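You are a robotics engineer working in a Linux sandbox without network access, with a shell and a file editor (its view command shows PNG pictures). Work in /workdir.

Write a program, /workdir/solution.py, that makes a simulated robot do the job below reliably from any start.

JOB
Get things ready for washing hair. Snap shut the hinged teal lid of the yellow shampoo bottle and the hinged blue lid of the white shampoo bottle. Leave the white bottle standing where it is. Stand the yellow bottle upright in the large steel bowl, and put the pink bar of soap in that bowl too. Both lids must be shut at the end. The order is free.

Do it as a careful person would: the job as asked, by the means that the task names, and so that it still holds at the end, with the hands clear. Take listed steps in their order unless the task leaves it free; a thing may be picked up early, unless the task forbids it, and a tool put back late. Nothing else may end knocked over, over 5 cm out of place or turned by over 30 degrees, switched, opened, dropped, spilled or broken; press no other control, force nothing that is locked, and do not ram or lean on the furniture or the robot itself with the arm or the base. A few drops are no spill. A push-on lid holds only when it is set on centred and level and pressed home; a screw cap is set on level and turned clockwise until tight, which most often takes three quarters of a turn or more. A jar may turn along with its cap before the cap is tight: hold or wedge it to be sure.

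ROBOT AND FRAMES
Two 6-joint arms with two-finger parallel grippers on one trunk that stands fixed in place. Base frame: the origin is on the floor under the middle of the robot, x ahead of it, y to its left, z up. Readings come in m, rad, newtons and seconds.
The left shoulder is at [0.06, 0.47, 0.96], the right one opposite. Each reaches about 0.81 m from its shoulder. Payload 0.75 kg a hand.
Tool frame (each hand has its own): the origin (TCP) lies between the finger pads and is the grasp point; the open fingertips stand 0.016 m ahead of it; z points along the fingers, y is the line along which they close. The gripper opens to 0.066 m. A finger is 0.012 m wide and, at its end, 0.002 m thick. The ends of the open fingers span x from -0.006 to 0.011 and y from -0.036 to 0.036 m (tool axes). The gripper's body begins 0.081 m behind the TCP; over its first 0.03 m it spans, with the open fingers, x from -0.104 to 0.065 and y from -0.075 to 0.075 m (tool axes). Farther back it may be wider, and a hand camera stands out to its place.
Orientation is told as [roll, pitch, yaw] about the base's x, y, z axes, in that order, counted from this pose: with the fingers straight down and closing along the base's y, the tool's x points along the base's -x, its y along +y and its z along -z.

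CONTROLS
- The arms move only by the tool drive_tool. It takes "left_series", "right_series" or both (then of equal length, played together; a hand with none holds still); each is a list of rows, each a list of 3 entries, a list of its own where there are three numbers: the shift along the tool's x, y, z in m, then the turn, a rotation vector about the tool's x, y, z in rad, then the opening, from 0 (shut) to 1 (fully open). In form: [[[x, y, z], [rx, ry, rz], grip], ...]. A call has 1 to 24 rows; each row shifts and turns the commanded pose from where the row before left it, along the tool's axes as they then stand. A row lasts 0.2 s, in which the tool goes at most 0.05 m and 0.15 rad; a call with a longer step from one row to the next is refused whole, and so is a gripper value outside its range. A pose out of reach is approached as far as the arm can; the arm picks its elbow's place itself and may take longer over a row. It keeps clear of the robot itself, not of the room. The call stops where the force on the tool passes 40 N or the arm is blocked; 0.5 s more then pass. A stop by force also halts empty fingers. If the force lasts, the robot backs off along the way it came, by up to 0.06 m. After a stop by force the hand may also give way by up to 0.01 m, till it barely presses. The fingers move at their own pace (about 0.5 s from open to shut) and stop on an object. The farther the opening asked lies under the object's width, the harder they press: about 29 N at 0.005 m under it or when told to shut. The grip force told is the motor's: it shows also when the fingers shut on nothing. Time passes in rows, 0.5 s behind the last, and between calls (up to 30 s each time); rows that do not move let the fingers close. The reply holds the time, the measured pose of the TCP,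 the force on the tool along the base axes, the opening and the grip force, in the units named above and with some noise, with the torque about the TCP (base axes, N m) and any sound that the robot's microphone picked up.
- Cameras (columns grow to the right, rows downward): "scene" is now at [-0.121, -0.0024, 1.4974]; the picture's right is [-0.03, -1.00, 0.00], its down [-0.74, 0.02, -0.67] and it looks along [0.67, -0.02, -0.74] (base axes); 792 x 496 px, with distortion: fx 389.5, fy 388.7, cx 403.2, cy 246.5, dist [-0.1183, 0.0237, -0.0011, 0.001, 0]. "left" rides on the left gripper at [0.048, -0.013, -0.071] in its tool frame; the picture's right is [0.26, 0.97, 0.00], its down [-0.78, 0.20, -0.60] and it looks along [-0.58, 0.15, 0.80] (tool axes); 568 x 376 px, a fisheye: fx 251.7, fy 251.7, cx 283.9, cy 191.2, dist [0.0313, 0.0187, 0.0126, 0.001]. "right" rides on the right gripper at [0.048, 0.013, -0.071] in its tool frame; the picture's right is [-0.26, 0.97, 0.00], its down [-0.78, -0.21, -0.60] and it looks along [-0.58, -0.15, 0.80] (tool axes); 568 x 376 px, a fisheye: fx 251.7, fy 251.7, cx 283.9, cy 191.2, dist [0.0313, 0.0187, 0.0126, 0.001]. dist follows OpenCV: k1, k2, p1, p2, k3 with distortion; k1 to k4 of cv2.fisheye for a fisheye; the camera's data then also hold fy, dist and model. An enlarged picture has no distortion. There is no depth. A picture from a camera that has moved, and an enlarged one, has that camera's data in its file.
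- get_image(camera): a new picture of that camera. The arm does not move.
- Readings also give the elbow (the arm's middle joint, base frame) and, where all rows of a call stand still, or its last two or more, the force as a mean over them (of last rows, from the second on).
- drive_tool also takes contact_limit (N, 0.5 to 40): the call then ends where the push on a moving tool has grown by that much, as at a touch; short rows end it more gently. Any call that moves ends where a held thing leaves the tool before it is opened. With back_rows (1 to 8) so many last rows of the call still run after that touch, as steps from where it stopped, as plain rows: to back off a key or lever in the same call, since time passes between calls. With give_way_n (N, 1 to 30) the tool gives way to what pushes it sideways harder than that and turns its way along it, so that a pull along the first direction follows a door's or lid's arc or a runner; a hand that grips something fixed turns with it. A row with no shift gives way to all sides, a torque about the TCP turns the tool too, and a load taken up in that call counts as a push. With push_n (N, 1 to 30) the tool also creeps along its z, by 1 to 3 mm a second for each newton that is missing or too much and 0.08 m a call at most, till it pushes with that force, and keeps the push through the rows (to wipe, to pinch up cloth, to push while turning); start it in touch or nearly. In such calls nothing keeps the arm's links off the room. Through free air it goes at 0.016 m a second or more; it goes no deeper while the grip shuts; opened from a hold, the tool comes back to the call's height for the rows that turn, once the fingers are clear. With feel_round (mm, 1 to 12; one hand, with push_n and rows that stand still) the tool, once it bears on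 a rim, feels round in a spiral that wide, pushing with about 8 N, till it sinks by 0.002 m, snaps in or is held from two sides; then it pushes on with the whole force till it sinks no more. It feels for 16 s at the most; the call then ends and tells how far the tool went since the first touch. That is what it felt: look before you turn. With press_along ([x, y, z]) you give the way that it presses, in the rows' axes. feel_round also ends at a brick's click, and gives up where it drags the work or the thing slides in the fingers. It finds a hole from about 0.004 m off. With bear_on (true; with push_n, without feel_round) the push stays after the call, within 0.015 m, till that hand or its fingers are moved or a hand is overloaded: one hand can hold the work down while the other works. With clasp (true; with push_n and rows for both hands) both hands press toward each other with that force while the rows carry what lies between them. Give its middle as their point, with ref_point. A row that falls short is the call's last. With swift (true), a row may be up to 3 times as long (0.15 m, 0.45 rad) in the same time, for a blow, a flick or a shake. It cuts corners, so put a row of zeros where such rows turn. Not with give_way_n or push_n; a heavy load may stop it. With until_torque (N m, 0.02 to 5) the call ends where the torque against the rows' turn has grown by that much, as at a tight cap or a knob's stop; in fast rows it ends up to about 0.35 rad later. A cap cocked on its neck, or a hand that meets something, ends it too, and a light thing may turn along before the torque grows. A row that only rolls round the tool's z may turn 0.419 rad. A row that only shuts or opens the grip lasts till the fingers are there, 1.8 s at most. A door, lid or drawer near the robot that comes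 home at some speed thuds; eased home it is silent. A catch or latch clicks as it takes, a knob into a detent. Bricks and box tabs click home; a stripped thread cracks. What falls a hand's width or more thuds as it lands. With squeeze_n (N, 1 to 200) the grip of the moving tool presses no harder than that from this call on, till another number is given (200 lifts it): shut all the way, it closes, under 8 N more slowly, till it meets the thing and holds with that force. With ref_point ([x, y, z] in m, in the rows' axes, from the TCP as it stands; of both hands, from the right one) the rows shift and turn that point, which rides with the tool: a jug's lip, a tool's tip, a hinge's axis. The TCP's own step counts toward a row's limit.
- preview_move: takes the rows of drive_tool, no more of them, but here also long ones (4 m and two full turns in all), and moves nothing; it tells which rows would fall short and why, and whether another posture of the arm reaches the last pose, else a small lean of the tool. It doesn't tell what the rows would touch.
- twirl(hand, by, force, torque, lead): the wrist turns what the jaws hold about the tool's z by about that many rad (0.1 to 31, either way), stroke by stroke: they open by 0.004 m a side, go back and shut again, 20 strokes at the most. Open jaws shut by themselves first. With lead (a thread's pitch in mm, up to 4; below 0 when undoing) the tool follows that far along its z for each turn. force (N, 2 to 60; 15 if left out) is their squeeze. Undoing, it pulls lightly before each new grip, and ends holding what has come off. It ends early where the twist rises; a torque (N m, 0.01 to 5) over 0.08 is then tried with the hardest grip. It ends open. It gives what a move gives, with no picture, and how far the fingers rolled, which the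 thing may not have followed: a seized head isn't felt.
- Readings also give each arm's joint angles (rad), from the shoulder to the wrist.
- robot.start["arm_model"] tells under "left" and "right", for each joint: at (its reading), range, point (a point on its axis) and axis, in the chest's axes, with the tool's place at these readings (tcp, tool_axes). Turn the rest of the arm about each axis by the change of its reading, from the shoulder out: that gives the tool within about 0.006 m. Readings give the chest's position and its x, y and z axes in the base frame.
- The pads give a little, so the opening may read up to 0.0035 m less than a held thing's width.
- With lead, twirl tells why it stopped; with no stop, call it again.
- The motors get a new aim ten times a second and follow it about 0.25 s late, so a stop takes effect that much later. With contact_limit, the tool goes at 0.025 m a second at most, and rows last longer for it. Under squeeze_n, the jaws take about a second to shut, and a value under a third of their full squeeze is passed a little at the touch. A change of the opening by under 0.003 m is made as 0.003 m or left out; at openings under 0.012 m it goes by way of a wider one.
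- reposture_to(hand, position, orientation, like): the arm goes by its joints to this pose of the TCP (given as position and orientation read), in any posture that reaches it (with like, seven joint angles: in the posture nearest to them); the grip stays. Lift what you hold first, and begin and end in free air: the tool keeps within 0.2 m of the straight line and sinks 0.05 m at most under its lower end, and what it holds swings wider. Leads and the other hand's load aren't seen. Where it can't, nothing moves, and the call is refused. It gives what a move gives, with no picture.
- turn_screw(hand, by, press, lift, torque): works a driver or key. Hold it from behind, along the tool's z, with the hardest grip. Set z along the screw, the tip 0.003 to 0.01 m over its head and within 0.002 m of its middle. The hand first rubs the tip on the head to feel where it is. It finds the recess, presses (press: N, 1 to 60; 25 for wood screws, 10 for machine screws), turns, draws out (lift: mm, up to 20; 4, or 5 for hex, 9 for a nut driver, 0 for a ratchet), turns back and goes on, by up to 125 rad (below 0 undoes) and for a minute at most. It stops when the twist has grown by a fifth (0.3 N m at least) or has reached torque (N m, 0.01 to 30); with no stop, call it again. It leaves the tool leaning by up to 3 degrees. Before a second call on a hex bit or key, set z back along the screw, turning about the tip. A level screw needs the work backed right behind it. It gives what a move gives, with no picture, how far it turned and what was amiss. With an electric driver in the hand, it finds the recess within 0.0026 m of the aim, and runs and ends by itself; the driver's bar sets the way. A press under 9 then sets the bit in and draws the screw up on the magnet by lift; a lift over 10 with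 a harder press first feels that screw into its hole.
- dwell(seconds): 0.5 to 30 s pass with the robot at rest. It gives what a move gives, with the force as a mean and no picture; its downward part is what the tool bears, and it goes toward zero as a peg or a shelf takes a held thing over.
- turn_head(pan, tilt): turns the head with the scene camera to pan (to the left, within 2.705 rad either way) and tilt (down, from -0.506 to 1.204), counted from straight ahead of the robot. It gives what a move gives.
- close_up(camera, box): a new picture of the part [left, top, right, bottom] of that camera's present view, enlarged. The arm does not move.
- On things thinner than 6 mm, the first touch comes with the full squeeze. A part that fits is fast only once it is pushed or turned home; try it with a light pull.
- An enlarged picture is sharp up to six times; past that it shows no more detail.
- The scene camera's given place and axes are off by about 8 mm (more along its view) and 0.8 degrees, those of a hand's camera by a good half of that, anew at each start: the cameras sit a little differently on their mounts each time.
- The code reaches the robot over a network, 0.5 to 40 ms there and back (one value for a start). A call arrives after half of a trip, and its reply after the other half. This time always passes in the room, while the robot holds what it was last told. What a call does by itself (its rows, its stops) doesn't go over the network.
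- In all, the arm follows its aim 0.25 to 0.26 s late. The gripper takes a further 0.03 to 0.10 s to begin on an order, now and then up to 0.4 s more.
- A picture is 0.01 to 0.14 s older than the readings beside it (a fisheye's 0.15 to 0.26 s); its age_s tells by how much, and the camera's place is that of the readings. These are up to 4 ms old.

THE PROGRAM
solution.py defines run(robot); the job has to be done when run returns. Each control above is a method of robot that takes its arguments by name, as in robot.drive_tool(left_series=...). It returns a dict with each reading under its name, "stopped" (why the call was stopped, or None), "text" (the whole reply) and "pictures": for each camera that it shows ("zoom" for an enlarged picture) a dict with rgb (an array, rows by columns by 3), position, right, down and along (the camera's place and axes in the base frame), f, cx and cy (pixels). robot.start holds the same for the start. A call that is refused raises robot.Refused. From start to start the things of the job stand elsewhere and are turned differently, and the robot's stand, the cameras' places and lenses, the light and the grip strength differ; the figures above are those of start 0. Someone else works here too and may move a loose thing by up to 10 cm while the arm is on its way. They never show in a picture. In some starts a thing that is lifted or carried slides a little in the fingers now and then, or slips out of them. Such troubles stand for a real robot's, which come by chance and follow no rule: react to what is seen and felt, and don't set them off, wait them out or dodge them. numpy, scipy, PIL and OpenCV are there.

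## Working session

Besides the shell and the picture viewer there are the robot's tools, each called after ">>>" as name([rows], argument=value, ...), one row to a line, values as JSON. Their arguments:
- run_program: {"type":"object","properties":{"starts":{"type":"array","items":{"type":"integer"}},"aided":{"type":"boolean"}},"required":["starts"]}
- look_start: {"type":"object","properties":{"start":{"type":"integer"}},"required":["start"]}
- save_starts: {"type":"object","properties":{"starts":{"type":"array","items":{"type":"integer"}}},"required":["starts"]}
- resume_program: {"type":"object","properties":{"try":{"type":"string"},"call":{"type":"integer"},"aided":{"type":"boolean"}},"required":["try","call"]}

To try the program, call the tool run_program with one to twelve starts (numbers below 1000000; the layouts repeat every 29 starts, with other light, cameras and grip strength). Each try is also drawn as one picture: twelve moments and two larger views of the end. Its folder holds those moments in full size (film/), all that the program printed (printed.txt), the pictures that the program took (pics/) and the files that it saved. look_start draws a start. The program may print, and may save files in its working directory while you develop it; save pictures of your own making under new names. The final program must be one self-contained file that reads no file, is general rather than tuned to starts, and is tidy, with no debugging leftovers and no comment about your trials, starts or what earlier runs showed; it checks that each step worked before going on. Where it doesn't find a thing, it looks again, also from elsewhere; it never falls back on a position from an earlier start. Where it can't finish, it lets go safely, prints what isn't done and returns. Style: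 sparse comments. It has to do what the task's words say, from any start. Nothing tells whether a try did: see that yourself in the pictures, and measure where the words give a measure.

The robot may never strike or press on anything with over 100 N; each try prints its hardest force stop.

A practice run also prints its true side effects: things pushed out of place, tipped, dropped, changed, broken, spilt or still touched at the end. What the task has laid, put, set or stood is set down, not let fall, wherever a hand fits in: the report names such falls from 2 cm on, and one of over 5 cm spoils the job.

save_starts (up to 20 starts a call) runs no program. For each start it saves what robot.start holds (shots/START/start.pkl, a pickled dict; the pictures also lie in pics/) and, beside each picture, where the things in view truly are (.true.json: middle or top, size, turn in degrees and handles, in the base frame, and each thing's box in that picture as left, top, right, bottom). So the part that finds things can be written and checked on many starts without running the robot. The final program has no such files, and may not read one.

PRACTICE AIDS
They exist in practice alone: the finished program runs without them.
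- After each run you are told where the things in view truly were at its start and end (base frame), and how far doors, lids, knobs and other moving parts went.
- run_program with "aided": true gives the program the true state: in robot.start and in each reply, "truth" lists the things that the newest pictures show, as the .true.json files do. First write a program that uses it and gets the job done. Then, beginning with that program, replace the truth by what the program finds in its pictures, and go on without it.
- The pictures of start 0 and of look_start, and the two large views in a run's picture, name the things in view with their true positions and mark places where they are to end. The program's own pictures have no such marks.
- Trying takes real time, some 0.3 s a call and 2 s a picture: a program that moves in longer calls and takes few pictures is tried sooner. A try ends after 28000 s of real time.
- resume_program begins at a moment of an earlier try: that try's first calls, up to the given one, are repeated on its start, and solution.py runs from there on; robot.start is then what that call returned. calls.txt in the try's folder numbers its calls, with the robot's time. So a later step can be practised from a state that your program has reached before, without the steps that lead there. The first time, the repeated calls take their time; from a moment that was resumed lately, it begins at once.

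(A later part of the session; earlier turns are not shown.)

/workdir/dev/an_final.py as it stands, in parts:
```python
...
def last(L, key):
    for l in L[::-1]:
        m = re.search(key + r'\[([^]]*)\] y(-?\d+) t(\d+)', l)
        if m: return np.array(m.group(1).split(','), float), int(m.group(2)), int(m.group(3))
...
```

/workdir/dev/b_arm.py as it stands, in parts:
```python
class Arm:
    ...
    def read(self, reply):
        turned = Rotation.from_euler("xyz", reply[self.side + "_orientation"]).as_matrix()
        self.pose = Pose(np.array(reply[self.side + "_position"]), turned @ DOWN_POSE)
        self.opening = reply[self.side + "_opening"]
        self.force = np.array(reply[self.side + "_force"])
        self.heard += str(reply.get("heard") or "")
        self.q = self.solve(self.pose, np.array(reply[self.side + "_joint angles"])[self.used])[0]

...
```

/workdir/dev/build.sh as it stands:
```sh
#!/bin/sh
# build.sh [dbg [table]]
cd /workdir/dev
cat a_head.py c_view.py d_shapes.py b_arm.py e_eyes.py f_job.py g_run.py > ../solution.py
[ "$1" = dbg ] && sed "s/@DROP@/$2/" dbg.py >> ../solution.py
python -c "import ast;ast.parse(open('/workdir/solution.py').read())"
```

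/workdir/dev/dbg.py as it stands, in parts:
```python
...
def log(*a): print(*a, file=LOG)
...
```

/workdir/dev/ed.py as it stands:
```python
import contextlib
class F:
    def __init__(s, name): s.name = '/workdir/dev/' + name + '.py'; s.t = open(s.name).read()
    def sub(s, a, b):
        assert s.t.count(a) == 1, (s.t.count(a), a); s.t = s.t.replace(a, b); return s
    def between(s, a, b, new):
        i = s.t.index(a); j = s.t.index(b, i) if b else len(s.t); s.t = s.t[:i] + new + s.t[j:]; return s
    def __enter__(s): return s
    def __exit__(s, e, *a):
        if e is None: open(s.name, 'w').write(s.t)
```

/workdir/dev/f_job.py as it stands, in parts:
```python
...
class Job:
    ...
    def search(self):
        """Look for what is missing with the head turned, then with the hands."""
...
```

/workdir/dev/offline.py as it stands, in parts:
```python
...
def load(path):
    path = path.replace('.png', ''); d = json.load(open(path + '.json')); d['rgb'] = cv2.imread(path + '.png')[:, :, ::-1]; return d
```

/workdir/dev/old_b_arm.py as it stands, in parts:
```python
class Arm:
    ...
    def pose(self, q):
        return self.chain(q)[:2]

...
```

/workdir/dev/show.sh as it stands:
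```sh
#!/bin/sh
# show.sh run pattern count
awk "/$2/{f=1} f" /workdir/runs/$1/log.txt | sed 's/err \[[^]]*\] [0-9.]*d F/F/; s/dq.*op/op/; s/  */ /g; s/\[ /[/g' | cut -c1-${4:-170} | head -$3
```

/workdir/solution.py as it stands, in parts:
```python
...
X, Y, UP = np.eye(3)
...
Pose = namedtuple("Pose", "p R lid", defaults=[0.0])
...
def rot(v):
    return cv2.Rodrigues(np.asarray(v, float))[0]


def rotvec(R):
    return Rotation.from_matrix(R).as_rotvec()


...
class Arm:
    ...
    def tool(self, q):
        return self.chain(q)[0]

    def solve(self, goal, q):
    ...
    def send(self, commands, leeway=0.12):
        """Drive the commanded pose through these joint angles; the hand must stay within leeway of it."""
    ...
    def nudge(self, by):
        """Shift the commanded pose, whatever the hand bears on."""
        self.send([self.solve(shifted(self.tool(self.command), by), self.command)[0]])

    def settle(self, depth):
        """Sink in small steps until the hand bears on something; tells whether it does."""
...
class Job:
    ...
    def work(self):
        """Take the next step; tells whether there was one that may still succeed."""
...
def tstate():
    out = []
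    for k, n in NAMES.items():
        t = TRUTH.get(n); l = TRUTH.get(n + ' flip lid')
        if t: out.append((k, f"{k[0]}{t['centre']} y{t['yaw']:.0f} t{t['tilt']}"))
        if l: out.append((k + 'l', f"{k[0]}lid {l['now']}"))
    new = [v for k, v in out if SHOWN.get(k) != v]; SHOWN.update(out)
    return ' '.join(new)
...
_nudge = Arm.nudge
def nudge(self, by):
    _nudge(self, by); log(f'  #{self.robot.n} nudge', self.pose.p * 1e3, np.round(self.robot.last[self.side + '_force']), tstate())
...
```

```bash
cd /workdir/dev; ./show.sh 043_start236 "> plan_press yellow" 100 200 | grep -v "fit.*white\|take_stock\|fit.*soap\|survey\|> plan\|> shut\|> press\|< shut" | head -72
```

```text
< plan_press 0.0s [[-0.687 0.414 0.597] [0.313 0.91 -0.272] [-0.656 0. -0.755]]
 #50 l t=59.9 to [0.578 0.229 1.128] F [9. -3. 0.] q [1.12 -0.01 1.02 0.01] op 0.066 
 fit17 yellow bottle q=0.97 p [0.618 0.212 1.045] yaw -111 up [-2.6 1.4] lid 9 moved [-2.3 -2.9 -2.1] | err [-2.5 -0.3 0.3] 0.7d lid 7.5 0.2s
 fit18 yellow bottle q=0.98 p [0.618 0.213 1.045] yaw -111 up [-1.7 1. ] lid 9 moved [3.2 -1.3 1.9] | err [-2.3 -0. 0.3] 0.9d lid 7.5 0.1s
 #53 l t=62.5 to [0.611 0.211 1.095] F [-21. 10. -9.] q [1.01 -0.01 0.98 0.02] op 0.0 
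 fit19 yellow bottle q=0.99 p [0.619 0.214 1.045] yaw -112 up [-1.5 0.4] lid 10 moved [2.9 0.1 1.3] | err [-1.4 1.3 0.4] 0.7d lid 7.5 0.2s
 #55 l t=64.2 to [0.609 0.202 1.08 ] F [5. -2. 8.] q [1.05 -0.02 0.94 0.04] op 0.0 
 #56 nudge [609.5 201. 1077.1] [5. -3. 8.] ylid 5.2
 #57 nudge [611. 199.1 1076.1] [17. -8. 17.] y[0.621, 0.212, 0.948] y-22 t1 ylid 4.3
 #58 nudge [611.5 198.7 1076.1] [16. -8. 17.] ylid 4.2
 #59 nudge [611.7 198.2 1076.1] [16. -9. 19.] ylid 4.1
 #60 nudge [611.6 198.2 1075.9] [15. -9. 21.] ylid 4.0
 #61 nudge [612. 197.9 1075.8] [14. -8. 22.] y[0.621, 0.211, 0.948] y-22 t1 ylid 3.9
 #62 nudge [611.6 198.2 1075.6] [13. -10. 24.] ylid 3.8
 #63 nudge [611.7 198.9 1075.5] [12. -8. 24.] y[0.621, 0.212, 0.948] y-22 t1 ylid 3.7
 #64 nudge [612.5 199.8 1075.1] [13. -8. 26.] y[0.62, 0.212, 0.948] y-22 t1 ylid 3.5
 #65 nudge [612.8 200.3 1074.5] [17. -8. 28.] y[0.62, 0.212, 0.947] y-22 t1 ylid 3.4
 #66 nudge [614.3 201.3 1074.5] [18. -9. 31.] y[0.618, 0.207, 0.948] y-22 t4 ylid 3.9
 #67 nudge [614.7 201.5 1074.3] [18. -9. 32.] y[0.618, 0.208, 0.948] y-22 t3 ylid 3.7
 #68 nudge [614.8 201.5 1074.2] [20. -9. 34.] ylid 3.6
 !! call 69 stopped in row 1 (left hand): the force on the tool passed its limit at 40 N (the readings are from after the stop); the commanded pose is now the measured one None [-0.5, 0.7, 1.0] [0.6, 
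 #70 l t=76.7 to [0.576 0.228 1.126] F [-1. -0. -9.] q [1.14 -0.01 1.01 0.01] op 0.0 y[0.62, 0.213, 0.947] y-22 t0 ylid 5.2
 #71 grip 1.0 0.066 0.1 
 #72 l t=81.8 to [0.25 0.52 1.2 ] F [10. 1. 11.] q [1.5 0.02 2.06 -0.28] op 0.066 
 fit21 yellow bottle q=0.99 p [0.614 0.208 1.051] yaw -111 up [-0.7 -0.4] lid 7 moved [-3.7 -5.7 5.5] | err [-6.1 -4.1 5.7] 1.4d lid 5.2 0.1s
< plan_press 0.0s [[-0.682 0.427 0.593] [0.322 0.904 -0.28 ] [-0.656 0. -0.755]]
 #78 l t=86.4 to [0.573 0.223 1.132] F [-18. 10. -10.] q [1.12 -0.02 1.02 0.01] op 0.066 
 fit23 yellow bottle q=0.98 p [0.618 0.212 1.045] yaw -112 up [-1.7 1.1] lid 8 moved [4.5 3.6 -5.5] | err [-1.6 -0.5 0.3] -0.0d lid 5.2 0.1s
 fit24 yellow bottle q=0.97 p [0.618 0.213 1.045] yaw -112 up [-2.1 1.2] lid 7 moved [1.5 -0.7 1.1] | err [-2. -0. 0.] 0.3d lid 5.2 0.2s
 #81 l t=88.8 to [0.61 0.211 1.095] F [-23. 10. -10.] q [0.99 0. 0.99 -0. ] op 0.0 
 #82 l t=89.9 to [0.61 0.211 1.094] F [27. -12. 10.] q [1.01 0. 0.99 -0. ] op 0.0 
 fit25 yellow bottle q=0.96 p [0.619 0.214 1.045] yaw -115 up [-0.7 0.3] lid 9 moved [3.5 -0.3 1.5] | err [-0.9 1. 0. ] -2.7d lid 5.2 0.1s
 #84 l t=91.6 to [0.608 0.2 1.08 ] F [6. -2. 9.] q [1.06 -0.03 0.94 0.03] op 0.0 
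 #85 nudge [608.3 197.6 1076.7] [11. -5. 13.] y[0.621, 0.212, 0.948] y-22 t1 ylid 4.6
 #86 nudge [609.5 195.9 1076. ] [16. -9. 19.] y[0.621, 0.211, 0.948] y-22 t1 ylid 4.1
 #87 nudge [610. 194.8 1076.1] [13. -8. 22.] y[0.622, 0.211, 0.948] y-22 t2 ylid 3.8
 #88 nudge [611.5 196. 1075.1] [13. -9. 25.] y[0.621, 0.211, 0.948] y-22 t1 ylid 3.5
 #89 nudge [613.3 197.3 1074.5] [16. -9. 28.] y[0.62, 0.211, 0.948] y-22 t1 ylid 3.4
 #90 nudge [613.8 198.3 1074.4] [18. -10. 32.] y[0.618, 0.207, 0.948] y-22 t4 ylid 3.7
 !! call 91 stopped in row 1 (left hand): the force on the tool passed its limit at 40 N (the readings are from after the stop); the commanded pose is now the measured one None [-7.0, 3.6, -2.8] [0.4,
 #92 l t=98.9 to [0.577 0.228 1.126] F [-1. -1. -9.] q [1.13 0.01 1.01 -0.01] op 0.0 y[0.62, 0.212, 0.947] y-22 t1 ylid 5.2
 #93 grip 1.0 0.066 0.1 y[0.62, 0.213, 0.947] y-22 t0
 #94 l t=104.0 to [0.25 0.52 1.2 ] F [10. 2. 10.] q [1.49 0.03 2.06 -0.28] op 0.066 
 fit27 yellow bottle q=1.00 p [0.615 0.209 1.05 ] yaw -111 up [-0.6 -0.4] lid 7 moved [-4. -5.1 5.4] | err [-5.4 -3.9 5.4] 1.3d lid 5.2 0.1s
< plan_press 0.0s [[-0.683 0.426 0.594] [0.322 0.905 -0.28 ] [-0.656 0. -0.755]]
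 #100 l t=108.6 to [0.573 0.223 1.132] F [-19. 10. -9.] q [1.13 -0.01 1.03 0.01] op 0.066 
 fit29 yellow bottle q=0.98 p [0.618 0.212 1.045] yaw -112 up [-1.6 1.1] lid 7 moved [3.6 3.5 -5.1] | err [-1.7 -0.4 0.3] 0.5d lid 5.2 0.1s
 fit30 yellow bottle q=0.98 p [0.619 0.212 1.045] yaw -112 up [-1.6 1. ] lid 7 moved [2.1 -1.4 0.7] | err [-1.4 -0.5 -0.2] 0.4d lid 5.2 0.1s
 #103 l t=111.2 to [0.612 0.21 1.095] F [-22. 10. -9.] q [1. 0. 0.99 0. ] op 0.0 
 #104 l t=112.3 to [0.612 0.21 1.095] F [25. -12. 9.] q [1. -0.01 0.99 0. ] op 0.0 
 fit31 yellow bottle q=0.99 p [0.619 0.214 1.046] yaw -112 up [-1. 1.2] lid 6 moved [2.1 0.7 2.4] | err [-0.9 1.3 1. ] -0.0d lid 5.2 0.1s
 #106 l t=114.0 to [0.61 0.205 1.081] F [25. -12. 10.] q [1.05 -0.01 0.93 0.01] op 0.0 
 #107 nudge [612.1 203.2 1076.4] [22. -10. 10.] y[0.621, 0.213, 0.947] y-22 t0 ylid 4.9
 #108 nudge [611.7 203. 1075.9] [19. -8. 14.] y[0.62, 0.212, 0.947] y-22 t0 ylid 4.6
 #109 nudge [612.1 203.1 1075.7] [16. -8. 17.] y[0.621, 0.212, 0.948] y-22 t1 ylid 4.3
 #110 nudge [613.3 203.2 1075.3] [15. -8. 21.] y[0.62, 0.212, 0.947] y-22 t1 ylid 4.1
 #111 nudge [614.8 203.6 1074.7] [16. -8. 26.] y[0.619, 0.209, 0.948] y-22 t2 ylid 4.0
 #112 nudge [615.9 203. 1074.4] [19. -8. 32.] y[0.619, 0.208, 0.948] y-22 t3 ylid 3.7
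 !! call 113 stopped in row 1 (left hand): the force on the tool passed its limit at 40 N (the readings are from after the stop); the commanded pose is now the measured one None [-9.5, 4.7, -4.3] [-0.
 #114 l t=121.4 to [0.577 0.229 1.127] F [-3. 0. -11.] q [1.13 0. 1. 0. ] op 0.0 y[0.62, 0.213, 0.947] y-22 t0 ylid 5.2
 #115 grip 1.0 0.066 0.2 
 #116 l t=126.5 to [0.25 0.52 1.2 ] F [8. 2. 10.] q [1.5 0.02 2.06 -0.28] op 0.066 
 fit33 yellow bottle q=0.99 p [0.614 0.208 1.051] yaw -111 up [-0.6 -0.4] lid 7 moved [-4.4 -6.2 4.8] | err [-6. -4.1 5.8] 1.3d lid 5.2 0.1s
< plan_press 0.0s [[-0.682 0.427 0.593] [0.322 0.904 -0.28 ] [-0.656 0. -0.755]]
 #122 l t=131.1 to [0.573 0.223 1.132] F [-18. 10. -10.] q [1.1 -0.02 1.04 0.02] op 0.066 
 fit35 yellow bottle q=0.98 p [0.618 0.212 1.046] yaw -112 up [-3.6 1.5] lid 6 moved [4.2 3.8 -5.2] | err [-1.9 -0.3 0.6] 0.6d lid 5.2 0.3s
 fit36 yellow bottle q=0.98 p [0.618 0.212 1.046] yaw -111 up [-2.5 1.3] lid 7 moved [3.6 -1.6 2.4] | err [-2.3 -0.2 0.6] 0.8d lid 5.2 0.1s
 #125 l t=133.5 to [0.61 0.211 1.095] F [-21. 10. -8.] q [1.02 0.01 0.98 -0.01] op 0.0 
 #126 l t=134.7 to [0.61 0.211 1.095] F [-22. 10. -12.] q [1.02 -0. 0.98 -0. ] op 0.0 
 fit37 yellow bottle q=0.96 p [0.619 0.214 1.045] yaw -114 up [-0.9 0.4] lid 8 moved [4.2 -0.3 1.5] | err [-0.9 0.9 0.4] -2.1d lid 5.2 0.1s
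 #128 l t=136.5 to [0.609 0.202 1.08 ] F [6. -2. 8.] q [1.05 -0.02 0.93 0.03] op 0.0 
 #129 nudge [611.3 198.2 1076.1] [17. -8. 17.] y[0.621, 0.211, 0.948] y-22 t1 ylid 4.2
```

```bash
cd /workdir/dev; ./show.sh 043_start192 "> take_bottle" 45 230 | grep -v "fit.*white\|take_stock\|fit.*soap\|survey\|> plan" | head -24
```

```text
> take_bottle
< plan_bottle 2.1s Pose(p=([0.001, 0. , -0.003]), R=([[-0.454, -0.046, 0.89 ], [-0.021, 0.999, 0.041], [-0.891, 0. , -0.454]]), lid=0.0)
 #124 l t=164.9 to [0.611 0.34 1.082] F [-21. -1. -3.] q [0.97 1.09 1.47 -1.53] op 0.066 
 #125 l t=166.0 to [0.612 0.34 1.082] F [-0. 0. -8.] q [0.97 1.09 1.47 -1.52] op 0.066 
 fit38 yellow bottle q=0.98 p [0.637 0.283 1.057] yaw -87 up [-3.1 1.8] lid 1 moved [13.2 7.6 5.7] | err [3.5 6.8 12.3] -1.3d lid -0.0 0.0s
 fit39 yellow bottle q=0.98 p [0.637 0.283 1.057] yaw -88 up [-3.2 1.7] lid 0 moved [1. -0.2 2.6] | err [3.4 7.3 12.4] -2.8d lid -0.0 0.0s
 #128 l t=167.7 to [0.634 0.309 1.065] F [-32. -1. -8.] q [0.6 1.1 1.59 -1.43] op 0.066 
 fit40 yellow bottle q=0.83 p [0.635 0.284 1.055] yaw -97 up [-3.5 0.9] lid 0 moved [-1.1 0.3 -0.1] | err [1.2 8.1 9.8] -11.7d lid -0.0 0.0s
< take_bottle TROUBLE the left arm cannot reach there
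 #130 l t=170.1 to [0.608 0.372 1.099] F [28. 2. 5.] q [0.67 1.12 1.71 -1.46] op 0.066 
 #131 l t=175.0 to [0.25 0.52 1.2 ] F [8. 2. 10.] q [1.5 0. 2.06 -0.28] op 0.066 
 fit42 yellow bottle q=0.97 p [0.622 0.274 1.054] yaw -81 up [-1.7 -0.5] lid 0 moved [-12.8 -9.9 -0.5] | err [-12.1 -1.6 8.9] 4.1d lid -0.0 0.1s
> take_bottle
< plan_bottle 2.1s Pose(p=([0.001, 0. , -0.003]), R=([[-0.454, -0.036, 0.89 ], [-0.017, 0.999, 0.032], [-0.891, 0. , -0.454]]), lid=0.0)
 #137 l t=182.7 to [0.609 0.339 1.085] F [-26. -2. -5.] q [0.96 1.09 1.48 -1.51] op 0.066 
 fit45 yellow bottle q=0.98 p [0.637 0.283 1.057] yaw -87 up [-3.5 2.4] lid 0 moved [15.8 8.7 3.3] | err [3.7 7. 12.2] -1.9d lid -0.0 0.0s
 fit46 yellow bottle q=0.98 p [0.637 0.284 1.057] yaw -89 up [-3.4 2.2] lid 0 moved [0.6 -0.3 3.2] | err [3.1 7.5 12.3] -3.3d lid -0.0 0.0s
 #140 l t=184.1 to [0.634 0.31 1.065] F [-34. -2. -8.] q [0.53 1.1 1.62 -1.41] op 0.066 
 fit47 yellow bottle q=0.79 p [0.635 0.284 1.055] yaw -96 up [-3.7 0.9] lid 0 moved [-1. -0.3 0.6] | err [1.1 7.9 10.1] -10.8d lid -0.0 0.1s
< take_bottle TROUBLE the left arm cannot reach there
 #142 l t=186.6 to [0.605 0.372 1.099] F [25. 3. 3.] q [0.7 1.12 1.72 -1.48] op 0.066 
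 #143 l t=191.5 to [0.25 0.52 1.2 ] F [9. 4. 10.] q [1.5 0. 2.06 -0.26] op 0.066 
 fit49 yellow bottle q=0.97 p [0.621 0.274 1.054] yaw -81 up [-1.7 -0.5] lid 0 moved [-13.2 -9.8 -0.9] | err [-12.7 -1.8 8.9] 4.2d lid -0.0 0.1s
> take_bottle
```

```bash
cd /workdir/dev; cat > an_snap.py <<'EOF'
import sys, glob, re, numpy as np
rows = []
for f in sorted(sum([glob.glob('/workdir/runs/' + p + '/log.txt') for p in sys.argv[1:]], [])):
    L = open(f).read().split('\n'); seq = []; name = None
    for l in L:
        if l.startswith('> press'): name = l[8]; seq = []; lid = None; tl = 0
        if name is None: continue
        if '!! call' in l:
            if seq: rows.append((max(s[0][2] for s in seq), f.split('/')[-2].replace('_start', '_'), name, 'click' if 'click' in l else 'STOP', len(seq), seq[-1][0], min(s[1] or 9 for s in seq), 't', tl))
            name = None; continue
        m = re.search(name + r'lid (-?[\d.]+)', l) if 'fit' not in l else None
        if m: lid = float(m.group(1))
        m = re.search(name + r'\[[^]]*\] y-?\d+ t(\d+)', l)
        if m: tl = max(tl, int(m.group(1)))
        if ' nudge ' in l: seq.append((np.array(re.findall(r'\[([^]]*)\]', l)[1].split(), float), lid))
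rows.sort(key=lambda r: -r[0]); print(len(rows), np.percentile([r[0] for r in rows], [10, 50, 75, 90]))
for r in rows[:42]: print(*r[1:])
EOF
python an_snap.py '02[5-9]*' '03[2-4]*' '04[23]*'; ./show.sh 043_start207 "> plan_press yellow" 100 200 | grep "nudge\|!!\|< plan_press" | tail -9
```

```text
188 [10.  19.5 25.  28. ]
032_158 y STOP 8 [13. -4. 36.] 4.7 t 1
032_158 y STOP 5 [13. -3. 35.] 4.4 t 1
032_158 y STOP 5 [14. -2. 34.] 4.5 t 2
032_158 y STOP 5 [13. -4. 34.] 4.7 t 1
043_236 y STOP 13 [20. -9. 34.] 3.4 t 4
042_180 w click 11 [20.  6. 32.] 3.2 t 2
043_207 y click 6 [17. -9. 32.] 3.5 t 4
043_236 y STOP 6 [ 18. -10.  32.] 3.4 t 4
043_236 y STOP 6 [19. -8. 32.] 3.7 t 3
043_236 y STOP 4 [ 17. -10.  32.] 3.4 t 6
028_134 w click 14 [18.  8. 31.] 3.3 t 5
043_207 y STOP 9 [18. -8. 31.] 3.6 t 7
025_116 w click 9 [18.  5. 30.] 3.3 t 2
043_236 w click 7 [19.  6. 30.] 3.3 t 2
043_236 y STOP 4 [18. -9. 30.] 3.6 t 5
025_112 w click 7 [20.  2. 29.] 3.2 t 1
042_173 w click 7 [19.  7. 29.] 3.2 t 2
032_152 y click 7 [12. -5. 28.] 3.2 t 1
032_153 y click 8 [16. -6. 28.] 3.4 t 2
034_168 w click 7 [15.  4. 28.] 3.2 t 1
034_174 y click 6 [14. -6. 28.] 3.3 t 1
025_116 y click 6 [13. -6. 27.] 3.3 t 1
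028_135 w click 9 [17.  9. 27.] 3.3 t 1
029_143 w click 7 [14.  3. 27.] 3.3 t 1
034_170 y click 16 [16. -5. 27.] 3.2 t 4
042_175 y click 7 [16. -6. 27.] 3.3 t 2
043_187 w click 6 [17.  7. 27.] 3.3 t 1
025_113 w click 6 [14.  6. 26.] 3.4 t 1
025_115 w click 8 [16.  4. 26.] 3.4 t 1
027_113 w click 6 [16.  5. 26.] 3.3 t 1
028_129 y click 6 [15. -3. 26.] 3.4 t 2
029_144 w click 8 [17.  5. 26.] 3.2 t 1
033_158 y click 10 [15. -2. 26.] 3.3 t 1
034_173 w click 6 [18.  4. 26.] 3.4 t 1
042_176 y click 11 [10. -5. 26.] 3.4 t 1
042_201 y click 8 [17. -3. 26.] 3.3 t 1
027_122 w click 6 [17.  4. 25.] 3.3 t 1
028_120 y click 4 [13. -8. 25.] 3.3 t 1
028_136 w click 4 [10.  4. 25.] 3.3 t 1
028_137 w click 7 [16.  1. 25.] 3.2 t 1
032_159 w click 6 [13.  5. 25.] 3.3 t 1
033_162 y click 9 [14. -4. 25.] 3.3 t 1
 !! call 95 stopped in row 1 (left hand): the force on the tool passed its limit at 40 N (the readings are from after the stop); the commanded pose is now the measured one None [-3.2, 2.4, -0.5] [0.7,
< plan_press 0.0s [[-0.681 0.43 0.592] [0.325 0.903 -0.282] [-0.656 0. -0.755]]
 #110 nudge [610.3 204.3 1076.7] [21. -10. 11.] ylid 4.9
 #111 nudge [612.1 203.3 1076.5] [19. -10. 13.] y[0.621, 0.212, 0.948] y-22 t1 ylid 4.6
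 #112 nudge [610.8 203.3 1076. ] [16. -8. 17.] ylid 4.2
 #113 nudge [611.2 203.5 1075.1] [16. -8. 20.] y[0.618, 0.207, 0.948] y-22 t4 ylid 4.3
 #114 nudge [613.5 202.8 1074.3] [16. -8. 26.] y[0.618, 0.208, 0.948] y-22 t3 ylid 3.9
 #115 nudge [614.5 202.7 1074.1] [17. -9. 32.] ylid 3.5
 !! call 116 stopped in row 1 (left hand): the force on the tool passed its limit at 40 N (the readings are from after the stop); the commanded pose is now the measured one click [-2.6, 2.2, -1.7] [1.
```

```bash
cd /workdir/dev; cat > /tmp/e.py <<'EOF'
from ed import F
with F('b_arm') as f:
    f.between('    def nudge(self, by):', '    def settle(', '''    def nudge(self, by, turn=0 * UP):
        """Shift and turn the commanded pose, whatever the hand bears on."""
        p, R, _ = self.tool(self.command)
        self.send([self.solve(Pose(p + by, rot(turn) @ R), self.command)[0]])

''')
with F('f_job') as f:
    f.sub('''                arm.nudge(-step * UP + (0.4 * (touch.p - arm.pose.p) + 0.0001 * arm.force) * [1, 1, 0])
''', '''                # The joints yield under the load; keep the fingertips over their place and the wrist as it was.
                arm.nudge(-step * UP + (0.4 * (touch.p - arm.pose.p) + 0.0001 * arm.force) * [1, 1, 0],
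                          0.7 * rotvec(touch.R @ arm.pose.R.T))
''')
with F('dbg') as f:
    f.sub('''def nudge(self, by):
    _nudge(self, by); log(f'  #{self.robot.n} nudge', self.pose.p * 1e3, np.round(self.robot.last[self.side + '_force']), tstate())''', '''def nudge(self, *a):
    _nudge(self, *a); log(f'  #{self.robot.n} nudge', self.pose.p * 1e3, np.round(self.robot.last[self.side + '_force']), 'tilt %.1f' % np.degrees(np.arccos(-self.pose.R[2, 2])), tstate())''')
EOF
PYTHONPATH=. python /tmp/e.py
cat > x_press.py <<'EOF'
def _run(robot):
    st = pickle.load(open('/workdir/shots/19/start.pkl', 'rb'))
    for k in ('arm_model', 'chest position'): robot.start.setdefault(k, st[k])
    robot.start.setdefault('pictures', {})
    job = Job(robot); job.eyes.snapped.add('white bottle'); job.eyes.swung.add('yellow bottle')
    for _ in range(2):
        if len(job.eyes.snapped) == 2: break
        try: job.work()
        except Trouble as t: print(t)
EOF
./build.sh dbg; cat x_press.py >> ../solution.py
```

```text
(no output)
```

>>> resume_program(try="043_start236", call=72, aided=true)

```text
start 236: the program ran to its end; ended at 134 s after 55 calls; force stops 1, the hardest at 40 N; side effects: none; picture: runs/044_start236/film.png
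truly, at the start (base frame, m): shampoo bottle flip lid middle [0.552, -0.29, 1.066], turned to 100.0 degrees (shut 0.0, open 150.0); junior shampoo bottle flip lid middle [0.632, 0.242, 1.064], turned to 110.0 degrees (shut 0.0, open 150.0); junior shampoo bottle middle [0.62, 0.213, 0.947], turned -22.0 degrees; steel mixing bowl middle [0.535, -0.093, 0.912], turned 90.0 degrees; bar of soap middle [0.443, 0.101, 0.865], turned -104.0 degrees; shampoo bottle middle [0.58, -0.29, 0.947], turned 90.0 degrees
truly, at the end (base frame, m): shampoo bottle flip lid middle [0.58, -0.29, 1.05], turned to -0.0 degrees (shut 0.0, open 150.0); junior shampoo bottle flip lid middle [0.62, 0.213, 1.05], turned to -0.0 degrees (shut 0.0, open 150.0); junior shampoo bottle middle [0.62, 0.213, 0.947], turned -22.0 degrees; steel mixing bowl middle [0.535, -0.093, 0.912], turned 90.0 degrees; bar of soap middle [0.443, 0.101, 0.865], turned -104.0 degrees; bottle cap middle [0.775, 0.39, 0.94], turned -72.0 degrees; vanilla extract bottle middle [0.775, 0.39, 0.897], turned -72.0 degrees; left table drawer middle [0.608, 0.3, 0.751], slid to 0.0 (shut 0.0, open 0.32); bottle cap middle [0.868, 0.057, 0.946], turned -80.0 degrees; small mixing bowl middle [0.803, -0.002, 0.886], turned -90.0 degrees; lavender oil bottle middle [0.868, 0.057, 0.91], turned -80.0 degrees; funnel middle [0.764, -0.104, 0.963], turned -100.0 degrees; bottle cap middle [0.83, 0.48, 0.925], turned -78.0 degrees; bottle cap middle [0.92, 0.073, 0.946], turned 22.0 degrees; rosemary oil bottle middle [0.83, 0.48, 0.889], turned -78.0 degrees; jojoba oil bottle middle [0.92, 0.073, 0.909], turned 22.0 degrees
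truly, parts that move: shampoo bottle flip lid turns from 0 (shut) to 150 (open) degrees: 100 at the start, -0 to 100 on the way, -0 at the end; junior shampoo bottle flip lid turns from 0 (shut) to 150 (open) degrees: 110 at the start, -0 to 110 on the way, -0 at the end; right table drawer slides from 0 (shut) to 320 (open) mm: 0 at the start, 0 to 0 on the way, 0 at the end; right bulb wall of the blue bottle slides from 0 (shut) to 4 (open) mm: -0 at the start, -0 to -0 on the way, -0 at the end; left table drawer slides from 0 (shut) to 320 (open) mm: 0 at the start, 0 to 0 on the way, 0 at the end; left bulb wall of the serum bottle slides from 0 (shut) to 4 (open) mm: -0 at the start, -0 to -0 on the way, -0 at the end
the yellow bottle's lid did not click
```

```bash
cd /workdir; ls; ls dev; wc -l dev/{a_head,c_view,d_shapes,b_arm,e_eyes,f_job,g_run}.py
```

```text
dev
m.png
pics
runs
shots
solution.py
start0
summ.py
a_head.py
an3.py
an6.py
an_drift.py
an_final.py
an_lid.py
an_open.py
an_slip.py
an_snap.py
an_stand.py
an_tau.py
b_arm.py
build.sh
c_view.py
clean_v1.py
cols.py
d_shapes.py
dbg.py
dbg_proj.py
e1.py
e2.py
e3.py
e4.py
e5.py
e6.py
e7.py
e8.py
e_eyes.py
ed.py
f_job.py
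finger.pkl
fitbowl.py
fitfinger.py
fitfinger2.py
fitshape.py
fitshape2.py
fitshape3.py
g_run.py
lay.py
lib0.py
load.pkl
mk_load.py
mont.py
offline.py
old_b_arm.py
old_dbg.py
show.sh
t2.py
t_bottle.py
t_bowl.py
t_edge.py
t_find.py
t_find2.py
t_fit.py
t_lay.py
t_load.py
t_load2.py
t_mask.py
t_meet.py
t_meet2.py
t_meet3.py
t_meet4.py
t_plan.py
t_right.py
t_rim.py
t_route.py
t_scene.py
t_soap.py
t_spot.py
t_stand.py
unused.py
x_hook.py
x_press.py
x_right.py
x_sweep.py
  100 dev/a_head.py
  124 dev/c_view.py
  153 dev/d_shapes.py
  188 dev/b_arm.py
  208 dev/e_eyes.py
  612 dev/f_job.py
   11 dev/g_run.py
 1396 total
```

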